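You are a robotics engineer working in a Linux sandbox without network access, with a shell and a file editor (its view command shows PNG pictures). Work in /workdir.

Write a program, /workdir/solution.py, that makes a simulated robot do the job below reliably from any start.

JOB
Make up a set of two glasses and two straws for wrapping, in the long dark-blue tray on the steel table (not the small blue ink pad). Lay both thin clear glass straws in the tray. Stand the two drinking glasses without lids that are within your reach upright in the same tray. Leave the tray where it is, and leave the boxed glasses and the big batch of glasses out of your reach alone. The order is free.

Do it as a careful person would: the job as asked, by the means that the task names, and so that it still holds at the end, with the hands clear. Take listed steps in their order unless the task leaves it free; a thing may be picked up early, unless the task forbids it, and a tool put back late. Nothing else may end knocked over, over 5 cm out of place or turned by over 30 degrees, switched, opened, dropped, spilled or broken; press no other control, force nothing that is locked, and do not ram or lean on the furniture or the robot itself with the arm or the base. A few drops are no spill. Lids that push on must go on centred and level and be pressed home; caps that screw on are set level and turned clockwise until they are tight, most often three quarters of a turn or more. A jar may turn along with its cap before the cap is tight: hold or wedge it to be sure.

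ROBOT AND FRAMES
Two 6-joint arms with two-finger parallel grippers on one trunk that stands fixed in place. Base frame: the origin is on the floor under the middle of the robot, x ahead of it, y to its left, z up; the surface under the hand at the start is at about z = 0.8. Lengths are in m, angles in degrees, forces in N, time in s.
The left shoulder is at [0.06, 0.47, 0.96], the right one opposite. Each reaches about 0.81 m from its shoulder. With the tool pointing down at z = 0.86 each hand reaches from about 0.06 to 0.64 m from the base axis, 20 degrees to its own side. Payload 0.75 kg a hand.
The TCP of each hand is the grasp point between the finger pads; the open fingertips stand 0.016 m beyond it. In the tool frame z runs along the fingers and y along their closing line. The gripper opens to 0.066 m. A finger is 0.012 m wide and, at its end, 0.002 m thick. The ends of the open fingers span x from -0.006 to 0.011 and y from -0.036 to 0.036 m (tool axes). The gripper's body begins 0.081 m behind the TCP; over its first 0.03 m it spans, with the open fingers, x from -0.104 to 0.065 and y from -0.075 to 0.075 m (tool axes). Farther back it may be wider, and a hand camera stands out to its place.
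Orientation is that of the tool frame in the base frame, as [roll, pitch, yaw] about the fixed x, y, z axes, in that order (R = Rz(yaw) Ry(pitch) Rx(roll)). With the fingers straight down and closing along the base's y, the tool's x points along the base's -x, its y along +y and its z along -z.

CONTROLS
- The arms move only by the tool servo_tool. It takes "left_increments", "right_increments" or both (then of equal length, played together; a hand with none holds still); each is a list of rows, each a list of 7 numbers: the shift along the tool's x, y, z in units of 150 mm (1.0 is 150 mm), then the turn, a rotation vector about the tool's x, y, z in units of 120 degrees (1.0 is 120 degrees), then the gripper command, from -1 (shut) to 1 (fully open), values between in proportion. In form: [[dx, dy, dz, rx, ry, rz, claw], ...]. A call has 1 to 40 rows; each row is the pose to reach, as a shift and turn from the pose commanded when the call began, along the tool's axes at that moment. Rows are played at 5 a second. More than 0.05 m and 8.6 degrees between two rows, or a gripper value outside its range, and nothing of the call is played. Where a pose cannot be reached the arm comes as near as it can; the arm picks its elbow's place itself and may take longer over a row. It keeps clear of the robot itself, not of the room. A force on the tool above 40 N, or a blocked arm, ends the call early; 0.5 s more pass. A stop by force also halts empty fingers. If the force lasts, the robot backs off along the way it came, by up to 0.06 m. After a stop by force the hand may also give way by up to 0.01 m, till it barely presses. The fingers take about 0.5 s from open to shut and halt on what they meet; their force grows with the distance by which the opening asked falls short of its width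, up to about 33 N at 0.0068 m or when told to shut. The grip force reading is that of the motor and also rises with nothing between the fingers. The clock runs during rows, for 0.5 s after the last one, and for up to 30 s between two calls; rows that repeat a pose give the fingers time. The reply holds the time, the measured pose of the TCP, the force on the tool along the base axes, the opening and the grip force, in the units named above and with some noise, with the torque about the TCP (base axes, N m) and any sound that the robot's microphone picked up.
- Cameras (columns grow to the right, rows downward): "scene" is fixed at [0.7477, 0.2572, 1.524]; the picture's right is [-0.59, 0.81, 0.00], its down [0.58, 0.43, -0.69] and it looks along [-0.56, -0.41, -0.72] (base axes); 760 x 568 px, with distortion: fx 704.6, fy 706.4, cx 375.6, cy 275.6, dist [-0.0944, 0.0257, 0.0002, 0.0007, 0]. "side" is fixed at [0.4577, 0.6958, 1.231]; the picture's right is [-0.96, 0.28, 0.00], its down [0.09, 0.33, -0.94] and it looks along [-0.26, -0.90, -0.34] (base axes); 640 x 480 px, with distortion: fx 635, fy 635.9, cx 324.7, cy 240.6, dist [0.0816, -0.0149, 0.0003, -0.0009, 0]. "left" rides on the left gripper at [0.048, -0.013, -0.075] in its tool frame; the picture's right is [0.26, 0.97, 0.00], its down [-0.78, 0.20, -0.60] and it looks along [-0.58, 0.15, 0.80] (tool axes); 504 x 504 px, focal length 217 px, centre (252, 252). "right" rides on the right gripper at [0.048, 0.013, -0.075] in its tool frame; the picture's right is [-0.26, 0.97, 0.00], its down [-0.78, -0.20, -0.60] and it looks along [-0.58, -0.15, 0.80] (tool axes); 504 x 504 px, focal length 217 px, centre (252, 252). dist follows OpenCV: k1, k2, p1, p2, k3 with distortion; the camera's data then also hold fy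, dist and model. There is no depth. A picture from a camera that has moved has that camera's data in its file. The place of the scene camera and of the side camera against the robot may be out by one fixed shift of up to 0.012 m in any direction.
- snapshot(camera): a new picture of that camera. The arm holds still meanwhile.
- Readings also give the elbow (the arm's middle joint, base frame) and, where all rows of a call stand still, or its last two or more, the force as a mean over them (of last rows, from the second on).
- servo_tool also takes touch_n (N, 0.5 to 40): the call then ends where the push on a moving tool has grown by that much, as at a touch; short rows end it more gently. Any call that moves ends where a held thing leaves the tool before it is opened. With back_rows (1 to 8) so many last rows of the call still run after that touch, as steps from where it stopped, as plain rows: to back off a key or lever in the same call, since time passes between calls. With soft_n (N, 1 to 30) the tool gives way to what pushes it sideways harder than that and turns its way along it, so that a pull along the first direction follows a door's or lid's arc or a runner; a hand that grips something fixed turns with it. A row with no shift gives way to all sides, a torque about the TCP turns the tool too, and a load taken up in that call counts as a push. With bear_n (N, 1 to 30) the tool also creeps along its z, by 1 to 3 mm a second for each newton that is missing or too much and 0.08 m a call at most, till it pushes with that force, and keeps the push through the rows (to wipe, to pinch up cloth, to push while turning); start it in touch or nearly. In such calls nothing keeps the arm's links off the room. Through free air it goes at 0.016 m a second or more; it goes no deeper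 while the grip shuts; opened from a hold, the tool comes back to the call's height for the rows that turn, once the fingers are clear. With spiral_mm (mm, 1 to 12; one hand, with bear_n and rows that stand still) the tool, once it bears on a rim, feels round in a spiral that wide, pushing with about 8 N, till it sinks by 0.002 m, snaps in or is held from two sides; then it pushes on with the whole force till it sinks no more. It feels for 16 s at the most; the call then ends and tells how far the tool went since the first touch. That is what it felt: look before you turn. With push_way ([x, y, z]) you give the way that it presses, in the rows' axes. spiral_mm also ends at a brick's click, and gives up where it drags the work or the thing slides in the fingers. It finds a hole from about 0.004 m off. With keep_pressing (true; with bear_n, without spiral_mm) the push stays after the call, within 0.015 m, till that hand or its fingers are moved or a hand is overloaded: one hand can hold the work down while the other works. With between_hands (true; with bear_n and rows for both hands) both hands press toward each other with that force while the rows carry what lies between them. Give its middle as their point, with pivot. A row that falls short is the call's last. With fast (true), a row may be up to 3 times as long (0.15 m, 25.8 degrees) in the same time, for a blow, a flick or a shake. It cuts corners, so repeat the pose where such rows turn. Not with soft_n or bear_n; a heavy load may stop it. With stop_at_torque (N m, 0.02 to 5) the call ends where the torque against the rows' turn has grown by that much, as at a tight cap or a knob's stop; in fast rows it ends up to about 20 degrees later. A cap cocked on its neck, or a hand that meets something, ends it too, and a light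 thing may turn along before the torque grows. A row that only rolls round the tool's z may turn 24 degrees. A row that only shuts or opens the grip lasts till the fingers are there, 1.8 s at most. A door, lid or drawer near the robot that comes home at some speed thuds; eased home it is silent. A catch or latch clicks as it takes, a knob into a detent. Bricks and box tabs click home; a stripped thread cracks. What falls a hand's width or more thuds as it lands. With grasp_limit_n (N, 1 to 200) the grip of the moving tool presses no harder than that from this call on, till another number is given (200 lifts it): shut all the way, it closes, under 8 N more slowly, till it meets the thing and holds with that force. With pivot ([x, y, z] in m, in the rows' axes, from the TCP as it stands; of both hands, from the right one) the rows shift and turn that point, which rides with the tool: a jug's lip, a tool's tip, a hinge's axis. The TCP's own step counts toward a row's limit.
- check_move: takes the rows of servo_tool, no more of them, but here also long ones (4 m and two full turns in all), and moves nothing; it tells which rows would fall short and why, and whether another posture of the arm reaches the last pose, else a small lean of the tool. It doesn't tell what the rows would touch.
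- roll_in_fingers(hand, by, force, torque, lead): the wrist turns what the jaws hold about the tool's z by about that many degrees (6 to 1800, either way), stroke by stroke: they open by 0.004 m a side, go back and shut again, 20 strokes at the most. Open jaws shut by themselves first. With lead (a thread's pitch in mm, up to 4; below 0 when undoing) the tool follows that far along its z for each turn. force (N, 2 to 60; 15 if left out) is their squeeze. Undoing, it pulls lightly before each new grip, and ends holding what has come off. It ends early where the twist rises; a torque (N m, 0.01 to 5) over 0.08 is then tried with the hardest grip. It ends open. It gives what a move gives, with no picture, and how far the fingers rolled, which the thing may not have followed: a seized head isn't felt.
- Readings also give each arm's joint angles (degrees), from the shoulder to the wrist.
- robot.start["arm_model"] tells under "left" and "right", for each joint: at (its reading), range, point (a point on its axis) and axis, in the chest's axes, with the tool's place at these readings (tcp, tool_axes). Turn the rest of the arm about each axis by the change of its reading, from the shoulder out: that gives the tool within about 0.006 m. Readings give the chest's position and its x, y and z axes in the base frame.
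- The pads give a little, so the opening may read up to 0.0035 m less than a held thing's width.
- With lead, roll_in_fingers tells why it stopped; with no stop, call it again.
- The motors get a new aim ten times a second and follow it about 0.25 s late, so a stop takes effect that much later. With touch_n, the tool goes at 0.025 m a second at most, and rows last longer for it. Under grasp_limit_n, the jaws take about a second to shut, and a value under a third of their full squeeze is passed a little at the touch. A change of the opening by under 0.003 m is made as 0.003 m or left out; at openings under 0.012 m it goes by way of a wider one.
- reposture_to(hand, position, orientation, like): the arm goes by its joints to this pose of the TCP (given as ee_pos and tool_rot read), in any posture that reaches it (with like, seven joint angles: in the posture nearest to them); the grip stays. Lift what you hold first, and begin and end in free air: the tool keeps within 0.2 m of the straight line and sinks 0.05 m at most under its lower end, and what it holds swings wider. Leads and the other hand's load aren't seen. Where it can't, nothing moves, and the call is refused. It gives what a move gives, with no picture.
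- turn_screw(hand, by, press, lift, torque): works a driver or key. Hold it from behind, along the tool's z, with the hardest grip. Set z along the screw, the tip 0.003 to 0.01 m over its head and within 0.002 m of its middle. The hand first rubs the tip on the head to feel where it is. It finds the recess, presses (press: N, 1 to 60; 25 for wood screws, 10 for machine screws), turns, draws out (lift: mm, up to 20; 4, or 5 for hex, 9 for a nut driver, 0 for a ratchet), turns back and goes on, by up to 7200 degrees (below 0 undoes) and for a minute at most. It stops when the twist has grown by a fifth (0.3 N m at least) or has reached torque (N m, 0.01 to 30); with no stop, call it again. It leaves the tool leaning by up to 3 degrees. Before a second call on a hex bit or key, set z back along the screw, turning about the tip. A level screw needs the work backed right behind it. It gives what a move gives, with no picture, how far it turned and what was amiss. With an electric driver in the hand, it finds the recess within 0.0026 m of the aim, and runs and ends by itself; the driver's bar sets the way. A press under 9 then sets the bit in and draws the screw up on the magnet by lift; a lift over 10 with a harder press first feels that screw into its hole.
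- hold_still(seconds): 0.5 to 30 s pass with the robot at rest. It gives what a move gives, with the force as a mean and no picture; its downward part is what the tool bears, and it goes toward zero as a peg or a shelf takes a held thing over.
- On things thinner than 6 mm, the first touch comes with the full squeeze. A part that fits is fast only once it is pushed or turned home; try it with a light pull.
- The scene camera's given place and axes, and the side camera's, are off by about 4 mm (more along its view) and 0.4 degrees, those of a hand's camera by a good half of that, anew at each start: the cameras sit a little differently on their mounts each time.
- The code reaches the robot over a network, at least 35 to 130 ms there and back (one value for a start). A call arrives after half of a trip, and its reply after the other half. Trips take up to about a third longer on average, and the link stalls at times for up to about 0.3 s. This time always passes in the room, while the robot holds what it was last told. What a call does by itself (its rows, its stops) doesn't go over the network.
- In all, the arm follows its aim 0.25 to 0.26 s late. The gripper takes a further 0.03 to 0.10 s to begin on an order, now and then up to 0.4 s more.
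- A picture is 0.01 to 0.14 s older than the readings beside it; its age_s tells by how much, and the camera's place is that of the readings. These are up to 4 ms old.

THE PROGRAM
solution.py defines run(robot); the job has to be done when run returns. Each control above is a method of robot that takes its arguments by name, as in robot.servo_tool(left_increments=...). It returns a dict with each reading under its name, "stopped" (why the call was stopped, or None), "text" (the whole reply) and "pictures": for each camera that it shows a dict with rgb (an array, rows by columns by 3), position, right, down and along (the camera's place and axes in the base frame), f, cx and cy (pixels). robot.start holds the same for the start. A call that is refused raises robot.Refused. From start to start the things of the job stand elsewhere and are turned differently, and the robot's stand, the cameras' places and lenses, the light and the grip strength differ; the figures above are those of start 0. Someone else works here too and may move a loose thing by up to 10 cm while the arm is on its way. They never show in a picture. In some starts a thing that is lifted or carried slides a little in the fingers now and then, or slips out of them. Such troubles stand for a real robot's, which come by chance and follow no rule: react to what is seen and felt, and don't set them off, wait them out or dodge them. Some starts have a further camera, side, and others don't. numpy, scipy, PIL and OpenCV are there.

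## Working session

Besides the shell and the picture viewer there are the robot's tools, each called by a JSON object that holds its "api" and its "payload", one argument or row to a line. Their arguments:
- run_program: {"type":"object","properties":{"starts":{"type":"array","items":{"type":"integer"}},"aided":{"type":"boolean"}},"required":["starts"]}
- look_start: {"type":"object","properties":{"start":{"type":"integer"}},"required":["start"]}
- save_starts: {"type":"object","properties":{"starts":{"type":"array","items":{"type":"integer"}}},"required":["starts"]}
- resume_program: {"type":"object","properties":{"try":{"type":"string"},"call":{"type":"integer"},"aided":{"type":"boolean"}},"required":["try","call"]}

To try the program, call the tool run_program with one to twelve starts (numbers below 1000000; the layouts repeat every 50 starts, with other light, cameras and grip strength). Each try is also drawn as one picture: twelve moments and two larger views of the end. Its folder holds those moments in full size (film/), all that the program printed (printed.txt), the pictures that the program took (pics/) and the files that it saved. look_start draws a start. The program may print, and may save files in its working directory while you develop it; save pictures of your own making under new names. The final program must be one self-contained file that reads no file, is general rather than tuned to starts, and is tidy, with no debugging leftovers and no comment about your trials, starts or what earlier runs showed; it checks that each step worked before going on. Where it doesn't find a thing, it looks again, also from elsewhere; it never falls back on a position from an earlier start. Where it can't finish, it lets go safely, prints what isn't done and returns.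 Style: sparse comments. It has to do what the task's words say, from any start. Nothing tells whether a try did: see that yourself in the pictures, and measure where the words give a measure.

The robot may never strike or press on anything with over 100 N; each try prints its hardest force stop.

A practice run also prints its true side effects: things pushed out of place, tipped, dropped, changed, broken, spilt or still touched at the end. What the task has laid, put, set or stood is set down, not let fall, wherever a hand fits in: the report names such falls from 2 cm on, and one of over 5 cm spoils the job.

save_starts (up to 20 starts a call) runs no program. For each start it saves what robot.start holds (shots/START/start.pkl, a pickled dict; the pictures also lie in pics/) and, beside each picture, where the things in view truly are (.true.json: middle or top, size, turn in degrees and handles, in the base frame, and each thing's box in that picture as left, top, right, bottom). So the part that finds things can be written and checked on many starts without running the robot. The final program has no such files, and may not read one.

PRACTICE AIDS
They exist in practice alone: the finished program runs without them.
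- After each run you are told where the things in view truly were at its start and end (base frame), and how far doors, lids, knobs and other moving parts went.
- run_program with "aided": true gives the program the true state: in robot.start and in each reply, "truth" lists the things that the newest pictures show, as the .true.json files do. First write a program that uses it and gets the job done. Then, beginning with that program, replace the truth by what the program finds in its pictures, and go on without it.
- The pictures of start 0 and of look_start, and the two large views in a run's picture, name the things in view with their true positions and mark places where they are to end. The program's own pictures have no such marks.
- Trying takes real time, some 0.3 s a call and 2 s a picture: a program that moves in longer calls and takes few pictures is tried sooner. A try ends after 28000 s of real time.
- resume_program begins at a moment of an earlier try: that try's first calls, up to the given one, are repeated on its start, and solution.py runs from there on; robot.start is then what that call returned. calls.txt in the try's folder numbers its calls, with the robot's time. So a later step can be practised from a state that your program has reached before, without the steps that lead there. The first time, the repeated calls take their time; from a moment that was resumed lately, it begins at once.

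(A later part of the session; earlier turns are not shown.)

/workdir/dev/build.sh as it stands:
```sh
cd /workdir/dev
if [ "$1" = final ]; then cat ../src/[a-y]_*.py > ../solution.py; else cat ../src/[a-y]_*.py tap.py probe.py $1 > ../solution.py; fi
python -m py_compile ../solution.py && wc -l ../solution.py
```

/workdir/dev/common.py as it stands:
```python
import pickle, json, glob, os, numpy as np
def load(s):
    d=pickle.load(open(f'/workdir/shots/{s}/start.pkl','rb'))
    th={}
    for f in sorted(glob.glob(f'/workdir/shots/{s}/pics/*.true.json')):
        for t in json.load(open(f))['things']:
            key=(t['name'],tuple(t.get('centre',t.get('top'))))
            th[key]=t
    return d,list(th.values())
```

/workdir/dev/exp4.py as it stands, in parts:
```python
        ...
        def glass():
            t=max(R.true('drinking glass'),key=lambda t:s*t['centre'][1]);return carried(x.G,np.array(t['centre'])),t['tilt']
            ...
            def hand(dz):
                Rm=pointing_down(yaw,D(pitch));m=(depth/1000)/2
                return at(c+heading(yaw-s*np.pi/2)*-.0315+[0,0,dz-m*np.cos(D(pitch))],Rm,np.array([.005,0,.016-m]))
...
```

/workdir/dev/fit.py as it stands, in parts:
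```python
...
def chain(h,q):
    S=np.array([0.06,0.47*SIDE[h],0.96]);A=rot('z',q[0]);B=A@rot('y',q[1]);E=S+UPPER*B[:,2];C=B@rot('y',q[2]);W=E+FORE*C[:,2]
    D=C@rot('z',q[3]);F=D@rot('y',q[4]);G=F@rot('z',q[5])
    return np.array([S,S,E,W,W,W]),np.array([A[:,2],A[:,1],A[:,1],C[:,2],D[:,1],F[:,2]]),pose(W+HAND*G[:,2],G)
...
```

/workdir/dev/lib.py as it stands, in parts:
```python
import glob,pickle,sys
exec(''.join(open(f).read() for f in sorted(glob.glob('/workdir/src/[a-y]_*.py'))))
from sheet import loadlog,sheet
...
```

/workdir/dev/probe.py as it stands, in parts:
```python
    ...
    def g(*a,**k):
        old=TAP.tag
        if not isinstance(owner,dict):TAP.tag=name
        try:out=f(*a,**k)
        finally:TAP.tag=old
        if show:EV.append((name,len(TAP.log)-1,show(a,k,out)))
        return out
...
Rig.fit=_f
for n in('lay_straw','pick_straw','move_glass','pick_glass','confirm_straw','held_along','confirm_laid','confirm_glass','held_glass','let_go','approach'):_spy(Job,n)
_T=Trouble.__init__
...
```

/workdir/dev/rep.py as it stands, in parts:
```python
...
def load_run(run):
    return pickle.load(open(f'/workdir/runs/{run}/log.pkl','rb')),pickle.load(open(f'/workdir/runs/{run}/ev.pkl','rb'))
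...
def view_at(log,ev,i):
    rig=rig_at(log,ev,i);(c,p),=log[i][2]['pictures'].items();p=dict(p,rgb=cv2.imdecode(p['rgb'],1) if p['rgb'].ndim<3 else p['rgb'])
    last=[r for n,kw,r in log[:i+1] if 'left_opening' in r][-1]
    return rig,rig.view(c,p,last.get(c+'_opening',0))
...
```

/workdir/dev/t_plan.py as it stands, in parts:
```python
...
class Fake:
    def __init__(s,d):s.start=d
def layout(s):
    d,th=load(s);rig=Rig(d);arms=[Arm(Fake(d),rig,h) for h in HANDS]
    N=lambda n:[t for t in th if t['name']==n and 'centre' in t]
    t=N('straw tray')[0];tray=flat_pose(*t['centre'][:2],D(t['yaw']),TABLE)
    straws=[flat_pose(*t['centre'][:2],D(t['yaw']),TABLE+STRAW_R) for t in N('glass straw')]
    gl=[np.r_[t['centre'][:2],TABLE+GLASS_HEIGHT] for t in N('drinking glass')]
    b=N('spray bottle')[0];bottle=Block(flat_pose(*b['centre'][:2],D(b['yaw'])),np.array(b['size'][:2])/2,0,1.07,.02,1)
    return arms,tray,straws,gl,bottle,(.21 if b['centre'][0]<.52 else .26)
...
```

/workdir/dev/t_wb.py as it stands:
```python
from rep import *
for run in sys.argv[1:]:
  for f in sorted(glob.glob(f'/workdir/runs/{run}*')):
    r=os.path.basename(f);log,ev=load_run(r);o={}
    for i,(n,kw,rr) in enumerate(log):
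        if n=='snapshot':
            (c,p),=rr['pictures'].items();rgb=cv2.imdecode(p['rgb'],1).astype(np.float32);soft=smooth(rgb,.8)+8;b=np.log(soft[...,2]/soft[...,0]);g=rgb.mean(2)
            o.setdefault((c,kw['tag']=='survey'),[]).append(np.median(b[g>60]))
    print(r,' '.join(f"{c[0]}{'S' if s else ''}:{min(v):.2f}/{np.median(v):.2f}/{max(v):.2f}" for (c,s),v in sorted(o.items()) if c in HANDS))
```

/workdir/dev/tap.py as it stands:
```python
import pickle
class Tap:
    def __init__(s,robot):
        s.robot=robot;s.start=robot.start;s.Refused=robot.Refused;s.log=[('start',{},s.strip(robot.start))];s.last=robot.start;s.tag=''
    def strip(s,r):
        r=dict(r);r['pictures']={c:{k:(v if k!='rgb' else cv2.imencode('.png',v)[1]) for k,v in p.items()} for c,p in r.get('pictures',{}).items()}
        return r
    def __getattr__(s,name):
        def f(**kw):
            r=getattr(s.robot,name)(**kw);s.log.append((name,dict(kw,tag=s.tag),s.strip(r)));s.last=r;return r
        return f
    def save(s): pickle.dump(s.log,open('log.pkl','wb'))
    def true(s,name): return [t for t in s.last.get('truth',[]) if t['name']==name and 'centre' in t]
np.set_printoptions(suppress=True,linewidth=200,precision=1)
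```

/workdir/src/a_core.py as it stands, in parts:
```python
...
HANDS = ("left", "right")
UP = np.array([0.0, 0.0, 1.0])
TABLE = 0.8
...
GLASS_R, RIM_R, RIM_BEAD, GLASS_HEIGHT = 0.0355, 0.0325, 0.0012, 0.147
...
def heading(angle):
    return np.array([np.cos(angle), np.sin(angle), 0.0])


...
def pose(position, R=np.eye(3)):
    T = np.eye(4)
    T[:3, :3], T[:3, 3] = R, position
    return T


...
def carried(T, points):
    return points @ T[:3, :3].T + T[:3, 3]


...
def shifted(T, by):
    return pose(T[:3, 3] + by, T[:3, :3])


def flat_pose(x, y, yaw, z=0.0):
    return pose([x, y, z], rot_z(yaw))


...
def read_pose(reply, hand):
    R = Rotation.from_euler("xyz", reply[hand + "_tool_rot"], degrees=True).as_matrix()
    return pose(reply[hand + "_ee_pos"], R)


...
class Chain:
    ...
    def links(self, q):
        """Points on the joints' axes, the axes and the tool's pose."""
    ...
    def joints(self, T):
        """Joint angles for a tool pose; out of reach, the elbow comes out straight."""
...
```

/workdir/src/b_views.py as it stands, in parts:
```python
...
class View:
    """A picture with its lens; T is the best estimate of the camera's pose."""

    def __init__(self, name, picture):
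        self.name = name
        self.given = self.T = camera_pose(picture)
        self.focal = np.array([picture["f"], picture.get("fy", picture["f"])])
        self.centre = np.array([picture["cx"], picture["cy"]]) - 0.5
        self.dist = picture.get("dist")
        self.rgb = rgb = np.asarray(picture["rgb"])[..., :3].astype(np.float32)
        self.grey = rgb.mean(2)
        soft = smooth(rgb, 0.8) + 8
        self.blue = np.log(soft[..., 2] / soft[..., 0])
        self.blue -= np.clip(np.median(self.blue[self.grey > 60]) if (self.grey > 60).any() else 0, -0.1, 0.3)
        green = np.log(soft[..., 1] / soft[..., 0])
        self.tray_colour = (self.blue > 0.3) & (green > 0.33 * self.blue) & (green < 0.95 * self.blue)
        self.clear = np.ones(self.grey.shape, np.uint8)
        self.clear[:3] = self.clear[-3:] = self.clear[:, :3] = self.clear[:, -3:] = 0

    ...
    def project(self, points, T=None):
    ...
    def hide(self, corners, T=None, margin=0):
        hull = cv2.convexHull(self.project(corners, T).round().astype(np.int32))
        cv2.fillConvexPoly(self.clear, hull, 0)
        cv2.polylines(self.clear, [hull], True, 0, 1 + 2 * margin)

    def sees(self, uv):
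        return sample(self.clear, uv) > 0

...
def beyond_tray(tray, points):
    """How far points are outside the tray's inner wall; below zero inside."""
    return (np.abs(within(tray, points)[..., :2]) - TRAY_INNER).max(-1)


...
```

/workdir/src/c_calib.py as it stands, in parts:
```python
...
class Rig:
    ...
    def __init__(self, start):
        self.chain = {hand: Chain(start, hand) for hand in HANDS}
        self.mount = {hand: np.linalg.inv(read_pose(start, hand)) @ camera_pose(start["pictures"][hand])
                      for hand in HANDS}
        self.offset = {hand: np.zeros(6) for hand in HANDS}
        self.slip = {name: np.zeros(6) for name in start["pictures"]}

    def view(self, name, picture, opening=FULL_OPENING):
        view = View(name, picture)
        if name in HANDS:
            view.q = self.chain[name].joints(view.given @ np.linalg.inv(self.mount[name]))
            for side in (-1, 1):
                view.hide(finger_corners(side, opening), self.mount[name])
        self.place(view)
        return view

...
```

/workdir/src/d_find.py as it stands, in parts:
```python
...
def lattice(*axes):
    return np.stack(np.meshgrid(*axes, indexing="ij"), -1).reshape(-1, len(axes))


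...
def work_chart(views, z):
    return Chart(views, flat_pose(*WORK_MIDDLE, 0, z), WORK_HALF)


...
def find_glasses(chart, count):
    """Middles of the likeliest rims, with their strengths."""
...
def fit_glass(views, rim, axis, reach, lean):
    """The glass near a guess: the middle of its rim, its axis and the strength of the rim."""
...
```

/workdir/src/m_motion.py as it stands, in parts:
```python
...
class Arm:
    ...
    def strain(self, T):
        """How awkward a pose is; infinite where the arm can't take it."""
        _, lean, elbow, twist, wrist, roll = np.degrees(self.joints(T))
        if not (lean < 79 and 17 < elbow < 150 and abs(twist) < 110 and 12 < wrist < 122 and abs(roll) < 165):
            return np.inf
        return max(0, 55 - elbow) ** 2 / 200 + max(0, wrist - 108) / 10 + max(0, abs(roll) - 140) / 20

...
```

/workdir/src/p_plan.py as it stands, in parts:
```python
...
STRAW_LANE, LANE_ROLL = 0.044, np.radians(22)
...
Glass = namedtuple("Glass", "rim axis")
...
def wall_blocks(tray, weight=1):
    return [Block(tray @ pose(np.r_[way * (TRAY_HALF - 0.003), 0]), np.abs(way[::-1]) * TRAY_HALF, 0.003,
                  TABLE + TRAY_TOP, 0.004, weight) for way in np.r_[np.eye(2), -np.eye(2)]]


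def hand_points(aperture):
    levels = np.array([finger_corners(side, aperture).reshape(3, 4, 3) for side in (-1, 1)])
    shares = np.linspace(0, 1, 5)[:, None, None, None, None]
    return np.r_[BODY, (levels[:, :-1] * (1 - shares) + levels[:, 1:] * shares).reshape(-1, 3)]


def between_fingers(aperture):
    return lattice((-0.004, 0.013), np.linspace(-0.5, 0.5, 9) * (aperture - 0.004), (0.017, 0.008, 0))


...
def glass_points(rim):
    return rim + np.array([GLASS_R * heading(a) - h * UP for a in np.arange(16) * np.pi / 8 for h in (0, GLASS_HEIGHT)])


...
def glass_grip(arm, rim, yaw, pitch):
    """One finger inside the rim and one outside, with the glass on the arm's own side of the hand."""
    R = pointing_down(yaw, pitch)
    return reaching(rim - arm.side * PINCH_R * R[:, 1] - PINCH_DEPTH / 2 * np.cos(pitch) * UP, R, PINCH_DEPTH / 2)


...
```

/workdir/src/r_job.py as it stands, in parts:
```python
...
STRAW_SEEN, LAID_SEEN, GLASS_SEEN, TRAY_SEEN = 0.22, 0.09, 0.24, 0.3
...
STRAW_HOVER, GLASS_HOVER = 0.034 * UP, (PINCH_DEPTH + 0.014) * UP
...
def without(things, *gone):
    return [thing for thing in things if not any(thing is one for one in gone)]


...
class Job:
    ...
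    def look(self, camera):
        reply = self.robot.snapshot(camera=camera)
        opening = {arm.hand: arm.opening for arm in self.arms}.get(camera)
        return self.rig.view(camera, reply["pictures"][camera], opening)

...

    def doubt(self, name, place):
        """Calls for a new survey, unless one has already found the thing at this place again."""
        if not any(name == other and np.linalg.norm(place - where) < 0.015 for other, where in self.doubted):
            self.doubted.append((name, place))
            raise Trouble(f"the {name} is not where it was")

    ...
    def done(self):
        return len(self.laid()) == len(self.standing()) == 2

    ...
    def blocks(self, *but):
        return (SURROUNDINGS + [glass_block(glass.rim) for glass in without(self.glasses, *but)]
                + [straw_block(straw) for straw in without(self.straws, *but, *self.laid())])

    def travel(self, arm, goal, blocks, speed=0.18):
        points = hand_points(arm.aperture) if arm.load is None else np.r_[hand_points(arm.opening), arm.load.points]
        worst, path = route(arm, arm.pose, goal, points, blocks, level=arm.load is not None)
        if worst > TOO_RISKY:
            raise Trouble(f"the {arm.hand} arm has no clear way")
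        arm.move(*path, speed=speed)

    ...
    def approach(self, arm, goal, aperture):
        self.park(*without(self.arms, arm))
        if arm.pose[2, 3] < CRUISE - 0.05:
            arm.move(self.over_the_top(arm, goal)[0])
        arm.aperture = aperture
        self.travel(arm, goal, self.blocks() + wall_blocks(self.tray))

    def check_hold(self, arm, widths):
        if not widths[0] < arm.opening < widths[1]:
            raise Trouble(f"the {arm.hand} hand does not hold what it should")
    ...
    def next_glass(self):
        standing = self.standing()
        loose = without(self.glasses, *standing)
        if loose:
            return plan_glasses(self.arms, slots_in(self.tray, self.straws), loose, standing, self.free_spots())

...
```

```bash
cd /workdir; cat > dev/ed.py <<'EOF'
def sub(path, old, new):
    path='/workdir/src/'+path+'.py'
    s=open(path).read(); assert s.count(old)==1,(path,old,s.count(old)); open(path,'w').write(s.replace(old,new))
def between(path,a,b,new):
    path='/workdir/src/'+path+'.py'
    s=open(path).read(); assert s.count(a)==1,(a,s.count(a)); i=s.index(a); j=s.index(b,i+1) if b else len(s); open(path,'w').write(s[:i]+new+s[j:])
EOF
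cd dev; cat > t_plan3.py <<'EOF'
from t_plan import *
from multiprocessing import Pool
def one(s):
    arms,tray,straws,gl,bottle,front=layout(s);d,th=load(s);job=Job(Fake(d));job.tray,job.front=tray,front
    job.straws=[tray@flat_pose(0,l*STRAW_LANE,0,.008) for l in(-1,1)];job.glasses=[Glass(g,UP) for g in gl];o=''
    for k in range(5):
        if job.done():break
        p=job.next_glass()
        if not p:o+=' NONE';break
        T=[shifted(glass_grip(p.arm,r,y,p.pitch),GLASS_HOVER) for r,y in((p.glass.rim,p.yaw),(p.spot,p.spot_yaw))]
        o+=f" |{p.cost:4.1f}{p.arm.hand[0]}{'' if beyond_tray(tray,p.spot)<0 else 'R'} p{np.degrees(p.pitch):2.0f} e{min(int(np.degrees(p.arm.joints(X)[2])) for X in T)}"
        job.glasses=without(job.glasses,p.glass)+[Glass(p.spot,UP)]
    return f'{s:2d}{o}'
if __name__=='__main__':
    with Pool(2) as p:R=p.map(one,range(40))
    import re
    print('\n'.join(r for r in R if 'NONE' in r or 'R' in r or min(map(int,re.findall(r' e(\d+)',r)))<40))
EOF
OMP_NUM_THREADS=1 python t_plan3.py; python - <<'EOF'
from ed import *
sub('m_motion',"        return max(0, 55 - elbow) ** 2 / 200 + max(0, wrist - 108) / 10 + max(0, abs(roll) - 140) / 20",
"""        stretch = max(0, 55 - elbow) ** 2 / 200 + max(0, 40 - elbow) ** 2 / 25
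        return stretch + max(0, wrist - 108) / 10 + max(0, abs(roll) - 140) / 20""")
sub('b_views','''    def __init__(self, name, picture):
        self.name = name''','''    def __init__(self, name, picture, casts):
        self.name = name''')
sub('b_views','''        self.blue -= np.clip(np.median(self.blue[self.grey > 60]) if (self.grey > 60).any() else 0, -0.1, 0.3)
''','''        plain = (self.grey > 60) & (self.grey < 240)
        if plain.any():
            casts.append(np.median(self.blue[plain]))
        self.blue -= np.median(casts)
''')
sub('b_views','''"""A picture with its lens; T is the best estimate of the camera's pose."""''','''"""A picture with its lens. T is the best estimate of the camera's pose; casts gathers its colour cast."""''')
sub('c_calib','''        self.slip = {name: np.zeros(6) for name in start["pictures"]}
''','''        self.slip = {name: np.zeros(6) for name in start["pictures"]}
        self.casts = {name: [0.15] for name in start["pictures"]}
''')
sub('c_calib',"view = View(name, picture)","view = View(name, picture, self.casts[name])")
EOF
echo; OMP_NUM_THREADS=1 python t_plan3.py; sed -i "s/for c,s),v in sorted(o.items()) if c in HANDS/X/" t_wb.py; sed -i 's/if c in HANDS/if c not in HANDS and s/' t_wb.py; python t_wb.py 025 024_start1 | cut -c1-80
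```

```text
 0 | 3.0r p10 e66 | 6.1lR p10 e63 | 3.1r p15 e51
 2 | 5.6r p30 e39 | 3.0l p10 e62
13 | 3.0l p10 e57 | 6.4rR p10 e69 | 3.4l p20 e52
15 | 3.5l p20 e50 | 5.7r p30 e38
17 | 3.1l p10 e52 | 8.0rR p10 e67 | 5.0l p30 e43
20 | 6.9l p30 e32 | 3.8r p20 e45
24 | 3.0l p10 e52 | 7.8rR p10 e61 | 4.8l p25 e40
25 | 3.0l p10 e53 | 7.2rR p15 e51 | 4.0l p25 e48
31 | 6.6l p30 e37 | 3.4l p20 e52
33 | 3.0l p10 e54 | 6.3rR p10 e60 | 3.3l p15 e48
35 | 6.5r p30 e34 | 3.6l p20 e48
36 | 3.2l p15 e50 | 6.0rR p10 e57 | 3.0l p10 e54

 0 | 3.0r p10 e66 | 6.1lR p10 e63 | 3.1r p15 e51
 2 | 5.6r p30 e39 | 3.0l p10 e62
13 | 3.0l p10 e57 | 6.4rR p10 e69 | 3.4l p20 e52
15 | 3.5l p20 e50 | 5.7r p30 e38
17 | 3.1l p10 e52 | 8.0rR p10 e67 | 5.0l p30 e43
20 | 6.6l p30 e35 | 3.8r p20 e45
24 | 3.0l p10 e52 | 7.8rR p10 e61 | 4.8l p25 e40
25 | 3.0l p10 e53 | 7.2rR p15 e51 | 4.0l p25 e48
31 | 6.6l p30 e37 | 3.4l p20 e52
33 | 3.0l p10 e54 | 6.3rR p10 e60 | 3.3l p15 e48
35 | 6.1r p30 e37 | 3.6l p20 e48
36 | 3.2l p15 e50 | 6.0rR p10 e57 | 3.0l p10 e54
025_start1 sS:0.17/0.17/0.17 sS:0.16/0.16/0.16
025_start12 sS:0.15/0.15/0.15 sS:0.24/0.24/0.24
025_start13 sS:0.17/0.17/0.17 sS:0.17/0.17/0.17
025_start20 sS:0.26/0.26/0.26 sS:0.25/0.25/0.25
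025_start22 sS:0.16/0.16/0.16 sS:0.19/0.19/0.19
025_start6 sS:0.19/0.20/0.20 sS:0.21/0.21/0.21
024_start10 sS:0.04/0.04/0.04 sS:0.04/0.04/0.04
024_start11 sS:0.24/0.24/0.24 sS:0.25/0.25/0.25
024_start12 sS:0.15/0.15/0.15 sS:0.24/0.24/0.24
024_start13 sS:0.17/0.17/0.17 sS:0.17/0.17/0.17
024_start14 sS:0.35/0.35/0.35 sS:0.21/0.21/0.21
024_start15 sS:0.19/0.19/0.19 sS:0.19/0.19/0.19
024_start16 sS:0.19/0.19/0.19 sS:0.14/0.14/0.14
024_start17 sS:0.15/0.16/0.16 sS:0.18/0.18/0.18
024_start18 sS:0.20/0.20/0.20 sS:0.13/0.13/0.13
024_start19 sS:0.18/0.18/0.18 sS:0.19/0.19/0.19
```

```bash
cd /workdir/dev; python - <<'EOF'
from ed import *
sub('b_views',"        self.blue -= np.median(casts)\n","        self.blue -= np.median(casts or [0.0])\n")
sub('c_calib',"{name: [0.15] for name","{name: [] for name")
EOF
cat > t_still.py <<'EOF'
from rep import *
import time
A=[];B=[];A2=[];B2=[]
for f in sorted(glob.glob('/workdir/runs/02[45]*'))+sorted(glob.glob('/workdir/runs/012*')):
    run=os.path.basename(f);log,ev=load_run(run)
    sv=[e for e in ev if e[0]=='survey'][0];rims=[g[0] for g in sv[2][1]]
    firstglass=min([i for i,(n,kw,r) in enumerate(log) if kw.get('tag')=='pick_glass']+[9999])
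    idx=[i for i,(n,kw,r) in enumerate(log) if n=='snapshot' and kw['camera']=='scene' and i<firstglass and kw['tag'] in('survey','confirm_laid')][:3]
    for i in idx:
        rig,v=view_at(log,ev,i);t0=time.time()
        for r,s in find_glasses(work_chart([v],TABLE+GLASS_HEIGHT+.002),3):
            d=min(np.linalg.norm(r-g) for g in rims);s2=fit_glass([v],r,UP,(.004,.004,.003),.02)[2]
            (A if d<.015 else B).append((s,s2))
    print(run,round(time.time()-t0,1),end='; ')
print();print(len(A),np.percentile(A,[0,5,10,25,50],axis=0).T*100);print(len(B),np.percentile(B,[50,75,95,99,100],axis=0).T*100)
EOF
python t_still.py | tail -4
```

```text
141 [[23.3 27.5 38.6 45.1 49.2]
 [16.4 39.6 41.9 48.2 53.4]]
90 [[28.7 34.5 40.5 53.3 54.6]
 [24.9 32.4 44.  69.  71.2]]
```

```bash
cd /workdir/dev; cat > t_still.py <<'EOF'
from rep import *
import time
A=[];B=[];rng=np.random.default_rng(0)
def hulls(chain,q,opening):
    points,_,T=chain.links(q);cube=lattice(*[(-0.05,0.05)]*3)
    return [np.r_[a+cube,b+cube] for a,b in zip(points[1:3],points[2:4])]+[np.r_[carried(T,hand_points(opening)),points[3]+cube]]
for f in sorted(glob.glob('/workdir/runs/02[45]*'))+sorted(glob.glob('/workdir/runs/012*')):
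    run=os.path.basename(f);log,ev=load_run(run)
    sv=[e for e in ev if e[0]=='survey'][0];rims=[g[0] for g in sv[2][1]]
    firstglass=min([i for i,(n,kw,r) in enumerate(log) if kw.get('tag')=='pick_glass']+[9999])
    idx=[i for i,(n,kw,r) in enumerate(log) if n=='snapshot' and kw['camera']=='scene' and i<firstglass and kw['tag'] in('lay_straw','confirm_laid')][:4]
    for i in idx:
        rig,v=view_at(log,ev,i);last=[r for n,kw,r in log[:i+1] if 'left_opening' in r][-1]
        for h in HANDS:
            for H in hulls(rig.chain[h],rig.chain[h].joints(read_pose(last,h)),.03):v.hide(H)
        for r in rims:
            for L,p in((A,r),(B,r+rng.uniform(.04,.1)*heading(rng.uniform(0,6.3)))):
                seen=v.sees(v.project(glass_points(p)[::2])).mean()
                L.append((seen,fit_glass([v],p,UP,(.004,.004,.003),.02)[2] if seen>.7 else -1))
A=np.array(A);B=np.array(B)
print(len(A),(A[:,0]>.7).mean(),np.sort(A[A[:,0]>.7,1])[:12]*100);print((B[:,0]>.7).mean(),np.sort(B[B[:,0]>.7,1])[-22:]*100)
EOF
python t_still.py | tail -4
```

```text
204 0.5931372549019608 [ 8.9  9.8 39.8 40.3 40.4 40.5 41.2 41.2 41.3 41.6 41.7 42. ]
0.5490196078431373 [15.4 16.1 16.5 16.6 17.5 18.  18.8 19.3 19.5 19.5 19.6 20.2 21.9 23.4 24.  25.3 25.6 25.6 26.1 26.8 27.2 29.8]
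```

```bash
cd /workdir/dev; python - <<'EOF'
from ed import *
sub('r_job','''        self.travel(arm, goal, self.blocks() + wall_blocks(self.tray))

''','''        self.travel(arm, goal, self.blocks() + wall_blocks(self.tray))
        self.check_glasses()

''')
sub('r_job','''    def doubt(self, name, place):''','''    def check_glasses(self):
        """The glasses that the arms don't hide from the scene camera have to be where they were."""
        view = self.look("scene")
        for arm in self.arms:
            for link in arm_links(arm):
                view.hide(link)
        for glass in self.glasses:
            if (view.sees(view.project(glass_points(glass.rim)[::2])).mean() > 0.7
                    and fit_glass([view], *glass, (0.005, 0.005, 0.003), 0.03)[2] < GLASS_SEEN):
                self.doubt("glass", glass.rim)

    def doubt(self, name, place):''')
sub('p_plan','''def between_fingers(aperture):''','''def arm_links(arm):
    """Clouds of points whose hulls cover the upper arm, the forearm and the hand."""
    shoulder, elbow, wrist = arm.chain.links(arm.q)[0][1:4, None] + lattice(*[(-0.05, 0.05)] * 3)
    return np.r_[shoulder, elbow], np.r_[elbow, wrist], np.r_[wrist, carried(arm.pose, hand_points(arm.opening))]


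def between_fingers(aperture):''')
EOF
sed -i "s/'confirm_glass','held_glass','let_go','approach'/'confirm_glass','held_glass','let_go','approach','check_glasses'/" probe.py; sh build.sh; python rep.py 025_start12 112 128 | cut -c1-170
```

```text
1588 ../solution.py
== 025_start12
112     approach l n16 tip [419 246 285] op 26.0 F12 
113     approach r n12 tip [-163  144  165] op 29.8 F8 
114 fit_glass str 0.70 err [-2 -1  0] t0.1/0 guess [-2 -1  0] t0.0/0
115     pick_glass r n2 tip [-164  145  161] op 29.8 F17 
116     pick_glass r n7 tip [-165  147  126] op 29.8 F9 
117     pick_glass r n2 tip [-164  145  126] op 29.8 F13 
118     pick_glass r n6 tip [-163  145  125] op 3.4 F12 g(-184,114,77 t5)
119     pick_glass r n7 tip [-165  146  154] op 3.4 F13 g(-186,117,105 t4)
120 fit_glass str 0.52 err [-4 -1  2] t3.9/4 guess [5 1 3] t0.5/4
121     move_glass r n5 tip [-168  152  159] op 3.4 F16 g(-189,125,107 t1)
122 STOP stopped in row 8 (right hand): the held thing left the tool; the comma
122     move_glass r n12 tip [-82  71 165] op 0.0 F11 g(-94,123,77 t7)
122 trouble the right arm was stopped: stopped in row 8 (right hand): the held thing left the tool; the commanded pose is now the measured one
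123     let_go r n4 tip [-82  72 165] op 23.9 F6 g(-103,121,74)
125     let_go r n8 tip [-81  71 214] op 23.9 F11 
```

{"api": "run_program", "payload": {
  "starts": [23,24,25,26,27,28,29,30],
  "aided": true
}}

```text
start 23: the program ran to its end; ended at 284 s after 165 calls; force stops 0; side effects: none; picture: runs/026_start23/film.png
truly, at the start (base frame, m): glass straw middle [0.234, 0.115, 0.804], turned 72.0 degrees; straw tray top [0.469, -0.047, 0.803], turned 79.0 degrees; glass straw middle [0.334, 0.02, 0.804], turned 110.0 degrees; drinking glass middle [0.415, 0.183, 0.874], turned -153.0 degrees; drinking glass middle [0.266, -0.141, 0.874], turned 86.0 degrees; ink pad middle [0.39, 0.33, 0.808], turned -90.0 degrees; kitchen scale tare button middle [0.514, 0.305, 0.819], slid to -0.0 (shut 0.0, open 0.002); spray bottle trigger middle [0.487, -0.335, 1.025], turned to -0.0 degrees (shut 0.0, open 20.0); sponge middle [0.33, -0.28, 0.816]; straw tray middle [0.469, -0.047, 0.811], turned 79.0 degrees; spray bottle middle [0.5, -0.3, 0.935], turned 70.0 degrees; rubber stamp middle [0.4, 0.46, 0.837], turned -85.0 degrees; kitchen scale middle [0.6, 0.36, 0.809], turned -90.0 degrees; long sample box flap middle [0.712, -0.175, 0.998], turned to 150.1 degrees (shut 0.0, open 190.0); reject tray middle [0.655, -0.145, 0.815], turned -90.0 degrees; black plastic lid middle [0.598, 0.512, 0.882], turned 54.0 degrees
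truly, at the end (base frame, m): glass straw middle [0.511, -0.058, 0.808], turned 80.0 degrees; straw tray top [0.468, -0.046, 0.803], turned 78.0 degrees; glass straw middle [0.422, -0.037, 0.808], turned 78.0 degrees; drinking glass middle [0.476, 0.008, 0.878], turned 180.0 degrees; drinking glass middle [0.458, -0.086, 0.878], turned 91.0 degrees; spray bottle trigger middle [0.487, -0.335, 1.025], turned to -0.0 degrees (shut 0.0, open 20.0); rubber stamp middle [0.4, 0.46, 0.837], turned -85.0 degrees; ink pad middle [0.39, 0.33, 0.808], turned -90.0 degrees; sponge middle [0.33, -0.28, 0.816]; spray bottle middle [0.5, -0.3, 0.935], turned 70.0 degrees
truly, parts that move: kitchen scale tare button slides from 0 (shut) to 2 (open) mm: -0 at the start, -0 to -0 on the way, -0 at the end; spray bottle trigger turns from 0 (shut) to 20 (open) degrees: -0 at the start, -0 to -0 on the way, -0 at the end; long sample box flap turns from 0 (shut) to 190 (open) degrees: 150.1 at the start, 150.1 to 150.1 on the way, 150.1 at the end; short sample box flap turns from 0 (shut) to 190 (open) degrees: 112 at the start, 112 to 112 on the way, 112 at the end

start 24: the program ran to its end; ended at 481 s after 268 calls; force stops 0; side effects: none; picture: runs/026_start24/film.png
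truly, at the start (base frame, m): glass straw middle [0.3, 0.08, 0.804], turned -90.0 degrees; straw tray top [0.518, 0.118, 0.803], turned 177.0 degrees; glass straw middle [0.347, 0.095, 0.804], turned 77.0 degrees; drinking glass middle [0.516, 0.255, 0.874], turned -17.0 degrees; drinking glass middle [0.384, -0.125, 0.874], turned 60.0 degrees; sponge middle [0.38, -0.23, 0.816]; spray bottle trigger middle [0.537, -0.284, 1.025], turned to -0.0 degrees (shut 0.0, open 20.0); spray bottle middle [0.55, -0.25, 0.935], turned 70.0 degrees; straw tray middle [0.518, 0.118, 0.811], turned 177.0 degrees; ink pad middle [0.44, 0.38, 0.808], turned -90.0 degrees; kitchen scale tare button middle [0.564, 0.355, 0.819], slid to -0.0 (shut 0.0, open 0.002); rubber stamp middle [0.45, 0.51, 0.837], turned -85.0 degrees; long sample box flap middle [0.762, -0.125, 0.998], turned to 150.1 degrees (shut 0.0, open 190.0); reject tray middle [0.705, -0.095, 0.815], turned -90.0 degrees
truly, at the end (base frame, m): glass straw middle [0.523, 0.164, 0.808], turned -3.0 degrees; straw tray top [0.519, 0.118, 0.803], turned 178.0 degrees; glass straw middle [0.515, 0.065, 0.808], turned 178.0 degrees; drinking glass middle [0.46, 0.122, 0.878], turned -57.0 degrees; drinking glass middle [0.56, 0.118, 0.878], turned 78.0 degrees; spray bottle trigger middle [0.537, -0.284, 1.025], turned to -0.0 degrees (shut 0.0, open 20.0); ink pad middle [0.44, 0.38, 0.808], turned -90.0 degrees; rubber stamp middle [0.45, 0.51, 0.837], turned -85.0 degrees; sponge middle [0.38, -0.23, 0.816]; packing slip middle [0.36, 0.65, 0.8], its own corners [[0.327, 0.705, 0.8], [0.319, 0.6, 0.8], [0.393, 0.595, 0.8], [0.401, 0.7, 0.8]], 100% lying open; spray bottle middle [0.55, -0.25, 0.935], turned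 70.0 degrees; kitchen scale tare button middle [0.564, 0.355, 0.819], slid to -0.0 (shut 0.0, open 0.002)
truly, parts that move: spray bottle trigger turns from 0 (shut) to 20 (open) degrees: -0 at the start, -0 to -0 on the way, -0 at the end; kitchen scale tare button slides from 0 (shut) to 2 (open) mm: -0 at the start, -0 to -0 on the way, -0 at the end; long sample box flap turns from 0 (shut) to 190 (open) degrees: 150.1 at the start, 150.1 to 150.1 on the way, 150.1 at the end; desk lamp switch slides from 0 (shut) to 2 (open) mm: -0 at the start, -0 to -0 on the way, -0 at the end; short sample box flap turns from 0 (shut) to 190 (open) degrees: 112 at the start, 112 to 112 on the way, 112 at the end
Looking afresh: the straw is not where it was.

start 25: the program ran to its end; ended at 494 s after 266 calls; force stops 0; side effects: none; picture: runs/026_start25/film.png
truly, at the start (base frame, m): glass straw middle [0.3, 0.08, 0.804], turned -90.0 degrees; straw tray top [0.512, 0.122, 0.803], turned -81.0 degrees; glass straw middle [0.356, 0.114, 0.804], turned 106.0 degrees; drinking glass middle [0.29, 0.273, 0.874], turned -2.0 degrees; drinking glass middle [0.468, -0.089, 0.874], turned 51.0 degrees; ink pad middle [0.44, 0.38, 0.808], turned -90.0 degrees; kitchen scale tare button middle [0.564, 0.355, 0.819], slid to -0.0 (shut 0.0, open 0.002); sponge middle [0.38, -0.23, 0.816]; rubber stamp middle [0.45, 0.51, 0.837], turned -85.0 degrees; straw tray middle [0.512, 0.122, 0.811], turned -81.0 degrees; spray bottle middle [0.55, -0.25, 0.935], turned 70.0 degrees; spray bottle trigger middle [0.537, -0.285, 1.025], turned to -0.0 degrees (shut 0.0, open 20.0); kitchen scale middle [0.65, 0.41, 0.809], turned -90.0 degrees; black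 plastic lid middle [0.649, 0.562, 0.882], turned 54.0 degrees; black plastic lid middle [0.649, 0.562, 0.849], turned -133.0 degrees; black plastic lid middle [0.648, 0.562, 0.816], turned -92.0 degrees
truly, at the end (base frame, m): glass straw middle [0.465, 0.115, 0.808], turned -81.0 degrees; straw tray top [0.511, 0.121, 0.803], turned -80.0 degrees; glass straw middle [0.553, 0.133, 0.808], turned 100.0 degrees; drinking glass middle [0.502, 0.175, 0.878], turned -18.0 degrees; drinking glass middle [0.518, 0.081, 0.878], turned 85.0 degrees; spray bottle trigger middle [0.537, -0.285, 1.025], turned to -0.0 degrees (shut 0.0, open 20.0); ink pad middle [0.44, 0.38, 0.808], turned -90.0 degrees; rubber stamp middle [0.45, 0.51, 0.837], turned -85.0 degrees; sponge middle [0.38, -0.23, 0.816]; packing slip middle [0.36, 0.65, 0.8], its own corners [[0.327, 0.705, 0.8], [0.32, 0.6, 0.8], [0.393, 0.595, 0.8], [0.401, 0.7, 0.8]], 100% lying open; spray bottle middle [0.55, -0.25, 0.935], turned 70.0 degrees; kitchen scale tare button middle [0.564, 0.355, 0.819], slid to -0.0 (shut 0.0, open 0.002)
truly, parts that move: kitchen scale tare button slides from 0 (shut) to 2 (open) mm: -0 at the start, -0 to -0 on the way, -0 at the end; spray bottle trigger turns from 0 (shut) to 20 (open) degrees: -0 at the start, -0 to -0 on the way, -0 at the end; long sample box flap turns from 0 (shut) to 190 (open) degrees: 150.1 at the start, 150.1 to 150.1 on the way, 150.1 at the end; desk lamp switch slides from 0 (shut) to 2 (open) mm: -0 at the start, -0 to -0 on the way, -0 at the end; short sample box flap turns from 0 (shut) to 190 (open) degrees: 112 at the start, 112 to 112 on the way, 112 at the end
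Looking afresh: the right arm was stopped: stopped in row 5 (right hand): the held thing left the tool; the commanded pose is now the measured one.
Looking afresh: the right arm was stopped: stopped in row 9 (right hand): the held thing left the tool; the commanded pose is now the measured one.

start 26: the program ran to its end; ended at 383 s after 201 calls; force stops 0; side effects: none; picture: runs/026_start26/film.png
truly, at the start (base frame, m): glass straw middle [0.3, 0.005, 0.804], turned 67.0 degrees; straw tray top [0.47, 0.03, 0.803], turned -90.0 degrees; glass straw middle [0.36, 0.03, 0.804], turned -90.0 degrees; drinking glass middle [0.334, 0.191, 0.874], turned 105.0 degrees; drinking glass middle [0.402, -0.181, 0.874], turned -104.0 degrees; sponge middle [0.38, -0.28, 0.816]; straw tray middle [0.47, 0.03, 0.811], turned -90.0 degrees; spray bottle trigger middle [0.537, -0.335, 1.025], turned to -0.0 degrees (shut 0.0, open 20.0); spray bottle middle [0.55, -0.3, 0.935], turned 70.0 degrees; ink pad middle [0.44, 0.33, 0.808], turned -90.0 degrees; kitchen scale tare button middle [0.564, 0.305, 0.819], slid to -0.0 (shut 0.0, open 0.002); rubber stamp middle [0.45, 0.46, 0.837], turned -85.0 degrees; reject tray middle [0.705, -0.145, 0.815], turned -90.0 degrees; long sample box flap middle [0.762, -0.175, 0.998], turned to 150.1 degrees (shut 0.0, open 190.0)
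truly, at the end (base frame, m): glass straw middle [0.513, 0.029, 0.808], turned 89.0 degrees; straw tray top [0.469, 0.03, 0.803], turned -90.0 degrees; glass straw middle [0.429, 0.029, 0.808], turned -90.0 degrees; drinking glass middle [0.472, 0.069, 0.878], turned 72.0 degrees; drinking glass middle [0.47, -0.027, 0.878], turned -80.0 degrees; spray bottle trigger middle [0.537, -0.335, 1.025], turned to -0.0 degrees (shut 0.0, open 20.0); rubber stamp middle [0.45, 0.46, 0.837], turned -85.0 degrees; sponge middle [0.38, -0.28, 0.816]; ink pad middle [0.44, 0.33, 0.808], turned -90.0 degrees; packing slip middle [0.36, 0.6, 0.8], its own corners [[0.327, 0.655, 0.8], [0.32, 0.55, 0.8], [0.393, 0.545, 0.8], [0.401, 0.65, 0.8]], 100% lying open; spray bottle middle [0.55, -0.3, 0.935], turned 70.0 degrees; kitchen scale tare button middle [0.564, 0.305, 0.819], slid to -0.0 (shut 0.0, open 0.002)
truly, parts that move: spray bottle trigger turns from 0 (shut) to 20 (open) degrees: -0 at the start, -0 to -0 on the way, -0 at the end; kitchen scale tare button slides from 0 (shut) to 2 (open) mm: -0 at the start, -0 to -0 on the way, -0 at the end; long sample box flap turns from 0 (shut) to 190 (open) degrees: 150.1 at the start, 150.1 to 150.1 on the way, 150.1 at the end
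Looking afresh: the straw is not where it was.

start 27: the program ran to its end; ended at 288 s after 161 calls; force stops 0; side effects: none; picture: runs/026_start27/film.png
truly, at the start (base frame, m): glass straw middle [0.306, -0.026, 0.804], turned 98.0 degrees; straw tray top [0.445, 0.091, 0.803], turned 90.0 degrees; glass straw middle [0.36, 0.08, 0.804], turned -90.0 degrees; drinking glass middle [0.305, 0.251, 0.874], turned -43.0 degrees; drinking glass middle [0.464, -0.092, 0.874], turned 167.0 degrees; sponge middle [0.38, -0.23, 0.816]; straw tray middle [0.445, 0.091, 0.811], turned 90.0 degrees; spray bottle trigger middle [0.537, -0.284, 1.025], turned to -0.0 degrees (shut 0.0, open 20.0); spray bottle middle [0.55, -0.25, 0.935], turned 70.0 degrees; ink pad middle [0.44, 0.38, 0.808], turned -90.0 degrees; kitchen scale tare button middle [0.564, 0.355, 0.819], slid to -0.0 (shut 0.0, open 0.002)
truly, at the end (base frame, m): glass straw middle [0.409, 0.09, 0.808], turned 90.0 degrees; straw tray top [0.45, 0.09, 0.803], turned 89.0 degrees; glass straw middle [0.496, 0.087, 0.808], turned -90.0 degrees; drinking glass middle [0.453, 0.132, 0.878], turned -56.0 degrees; drinking glass middle [0.45, 0.034, 0.878], turned -167.0 degrees; spray bottle trigger middle [0.537, -0.284, 1.025], turned to -0.0 degrees (shut 0.0, open 20.0); ink pad middle [0.44, 0.38, 0.808], turned -90.0 degrees; sponge middle [0.38, -0.23, 0.816]; spray bottle middle [0.55, -0.25, 0.935], turned 70.0 degrees
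truly, parts that move: spray bottle trigger turns from 0 (shut) to 20 (open) degrees: -0 at the start, -0 to -0 on the way, -0 at the end; kitchen scale tare button slides from 0 (shut) to 2 (open) mm: -0 at the start, -0 to -0 on the way, -0 at the end; long sample box flap turns from 0 (shut) to 190 (open) degrees: 150.1 at the start, 150.1 to 150.1 on the way, 150.1 at the end

start 28: the program ran to its end; ended at 579 s after 308 calls; force stops 0; side effects: none; picture: runs/026_start28/film.png
truly, at the start (base frame, m): glass straw middle [0.241, -0.018, 0.804], turned -79.0 degrees; straw tray top [0.405, -0.038, 0.803], turned -90.0 degrees; glass straw middle [0.31, -0.02, 0.804], turned -90.0 degrees; drinking glass middle [0.448, 0.149, 0.874], turned 156.0 degrees; drinking glass middle [0.289, -0.211, 0.874], turned -180.0 degrees; ink pad middle [0.39, 0.28, 0.808], turned -90.0 degrees; straw tray middle [0.405, -0.038, 0.811], turned -90.0 degrees; kitchen scale tare button middle [0.514, 0.255, 0.819], slid to -0.0 (shut 0.0, open 0.002); rubber stamp middle [0.4, 0.41, 0.837], turned -85.0 degrees; sponge middle [0.33, -0.33, 0.816]; spray bottle trigger middle [0.487, -0.384, 1.025], turned to -0.0 degrees (shut 0.0, open 20.0); kitchen scale middle [0.6, 0.31, 0.809], turned -90.0 degrees; spray bottle middle [0.5, -0.35, 0.935], turned 70.0 degrees; black plastic lid middle [0.598, 0.462, 0.882], turned 54.0 degrees
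truly, at the end (base frame, m): glass straw middle [0.362, -0.044, 0.808], turned -90.0 degrees; straw tray top [0.407, -0.046, 0.803], turned -90.0 degrees; glass straw middle [0.453, -0.044, 0.808], turned -89.0 degrees; drinking glass middle [0.416, 0.01, 0.881], turned 122.0 degrees; drinking glass middle [0.408, -0.093, 0.878], turned -173.0 degrees; spray bottle trigger middle [0.487, -0.384, 1.025], turned to -0.0 degrees (shut 0.0, open 20.0); sponge middle [0.33, -0.33, 0.816]; rubber stamp middle [0.4, 0.41, 0.837], turned -85.0 degrees; packing slip middle [0.31, 0.55, 0.8], its own corners [[0.277, 0.605, 0.8], [0.269, 0.5, 0.8], [0.343, 0.495, 0.8], [0.351, 0.6, 0.8]], 100% lying open; spray bottle middle [0.5, -0.35, 0.935], turned 70.0 degrees; ink pad middle [0.39, 0.28, 0.808], turned -90.0 degrees; kitchen scale tare button middle [0.514, 0.255, 0.819], slid to -0.0 (shut 0.0, open 0.002); black plastic lid middle [0.599, 0.462, 0.849], turned -133.0 degrees
truly, parts that move: kitchen scale tare button slides from 0 (shut) to 2 (open) mm: -0 at the start, -0 to -0 on the way, -0 at the end; spray bottle trigger turns from 0 (shut) to 20 (open) degrees: -0 at the start, -0 to -0 on the way, -0 at the end; long sample box flap turns from 0 (shut) to 190 (open) degrees: 150.1 at the start, 150.1 to 150.1 on the way, 150.1 at the end
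Looking afresh: the left arm was stopped: stopped in row 10 (left hand): the held thing left the tool; the commanded pose is now the measured one.
Looking afresh: nothing more can be moved.
Looking afresh: nothing more can be moved.
Not done: 0 straws and 1 glasses are not in the tray.

start 29: the program ran to its end; ended at 292 s after 170 calls; force stops 0; side effects: none; picture: runs/026_start29/film.png
truly, at the start (base frame, m): glass straw middle [0.258, -0.062, 0.804], turned 79.0 degrees; straw tray top [0.4, 0.025, 0.803], turned 97.0 degrees; glass straw middle [0.31, 0.03, 0.804], turned -90.0 degrees; drinking glass middle [0.378, 0.216, 0.874], turned -83.0 degrees; drinking glass middle [0.409, -0.163, 0.874], turned 149.0 degrees; straw tray middle [0.4, 0.025, 0.811], turned 97.0 degrees; sponge middle [0.33, -0.28, 0.816]; spray bottle middle [0.5, -0.3, 0.935], turned 70.0 degrees; ink pad middle [0.39, 0.33, 0.808], turned -90.0 degrees; kitchen scale tare button middle [0.514, 0.305, 0.819], slid to -0.0 (shut 0.0, open 0.002); reject tray middle [0.655, -0.145, 0.815], turned -90.0 degrees; long sample box flap middle [0.712, -0.175, 0.998], turned to 150.1 degrees (shut 0.0, open 190.0); rubber stamp middle [0.4, 0.46, 0.837], turned -85.0 degrees; kitchen scale middle [0.6, 0.36, 0.809], turned -90.0 degrees
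truly, at the end (base frame, m): glass straw middle [0.349, 0.02, 0.808], turned 96.0 degrees; straw tray top [0.399, 0.026, 0.803], turned 97.0 degrees; glass straw middle [0.444, 0.032, 0.808], turned -83.0 degrees; drinking glass middle [0.393, 0.068, 0.878], turned -101.0 degrees; drinking glass middle [0.405, -0.027, 0.878], turned -162.0 degrees; spray bottle trigger middle [0.487, -0.335, 1.025], turned to -0.0 degrees (shut 0.0, open 20.0); rubber stamp middle [0.4, 0.46, 0.837], turned -85.0 degrees; sponge middle [0.33, -0.28, 0.816]; ink pad middle [0.39, 0.33, 0.808], turned -90.0 degrees; spray bottle middle [0.5, -0.3, 0.935], turned 70.0 degrees; packing slip middle [0.31, 0.6, 0.8], its own corners [[0.277, 0.655, 0.8], [0.27, 0.55, 0.8], [0.343, 0.545, 0.8], [0.351, 0.65, 0.8]], 100% lying open; kitchen scale tare button middle [0.514, 0.305, 0.819], slid to -0.0 (shut 0.0, open 0.002); black plastic lid middle [0.598, 0.512, 0.882], turned 54.0 degrees
truly, parts that move: kitchen scale tare button slides from 0 (shut) to 2 (open) mm: -0 at the start, -0 to -0 on the way, -0 at the end; long sample box flap turns from 0 (shut) to 190 (open) degrees: 150.1 at the start, 150.1 to 150.1 on the way, 150.1 at the end; spray bottle trigger turns from 0 (shut) to 20 (open) degrees: -0 at the start, -0 to -0 on the way, -0 at the end

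start 30: the program ran to its end; ended at 395 s after 206 calls; force stops 0; side effects: none; picture: runs/026_start30/film.png
truly, at the start (base frame, m): glass straw middle [0.271, 0.054, 0.804], turned 95.0 degrees; straw tray top [0.426, 0.082, 0.803], turned -91.0 degrees; glass straw middle [0.306, 0.011, 0.804], turned 87.0 degrees; drinking glass middle [0.269, 0.213, 0.874], turned 167.0 degrees; drinking glass middle [0.416, -0.161, 0.874], turned 169.0 degrees; ink pad middle [0.39, 0.33, 0.808], turned -90.0 degrees; straw tray middle [0.426, 0.082, 0.811], turned -91.0 degrees; kitchen scale tare button middle [0.514, 0.305, 0.819], slid to -0.0 (shut 0.0, open 0.002); sponge middle [0.33, -0.28, 0.816]; rubber stamp middle [0.4, 0.46, 0.837], turned -85.0 degrees; spray bottle middle [0.5, -0.3, 0.935], turned 70.0 degrees; kitchen scale middle [0.6, 0.36, 0.809], turned -90.0 degrees; black plastic lid middle [0.598, 0.512, 0.882], turned 54.0 degrees; black plastic lid middle [0.599, 0.512, 0.849], turned -133.0 degrees; black plastic lid middle [0.598, 0.512, 0.816], turned -92.0 degrees
truly, at the end (base frame, m): glass straw middle [0.47, 0.08, 0.808], turned 91.0 degrees; glass straw middle [0.379, 0.084, 0.808], turned 91.0 degrees; drinking glass middle [0.423, 0.124, 0.878], turned 165.0 degrees; drinking glass middle [0.424, 0.028, 0.878], turned -159.0 degrees; spray bottle trigger middle [0.487, -0.335, 1.025], turned to -0.0 degrees (shut 0.0, open 20.0); rubber stamp middle [0.4, 0.46, 0.837], turned -85.0 degrees; sponge middle [0.33, -0.28, 0.816]; ink pad middle [0.39, 0.33, 0.808], turned -90.0 degrees; spray bottle middle [0.5, -0.3, 0.935], turned 70.0 degrees; packing slip middle [0.31, 0.6, 0.8], its own corners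 [[0.277, 0.655, 0.8], [0.27, 0.55, 0.8], [0.343, 0.545, 0.8], [0.351, 0.65, 0.8]], 100% lying open; kitchen scale tare button middle [0.514, 0.305, 0.819], slid to -0.0 (shut 0.0, open 0.002); black plastic lid middle [0.598, 0.512, 0.882], turned 54.0 degrees; black plastic lid middle [0.599, 0.512, 0.849], turned -133.0 degrees
truly, parts that move: kitchen scale tare button slides from 0 (shut) to 2 (open) mm: -0 at the start, -0 to -0 on the way, -0 at the end; spray bottle trigger turns from 0 (shut) to 20 (open) degrees: -0 at the start, -0 to -0 on the way, -0 at the end; long sample box flap turns from 0 (shut) to 190 (open) degrees: 150.1 at the start, 150.1 to 150.1 on the way, 150.1 at the end
Looking afresh: the straw is not where it was.
```

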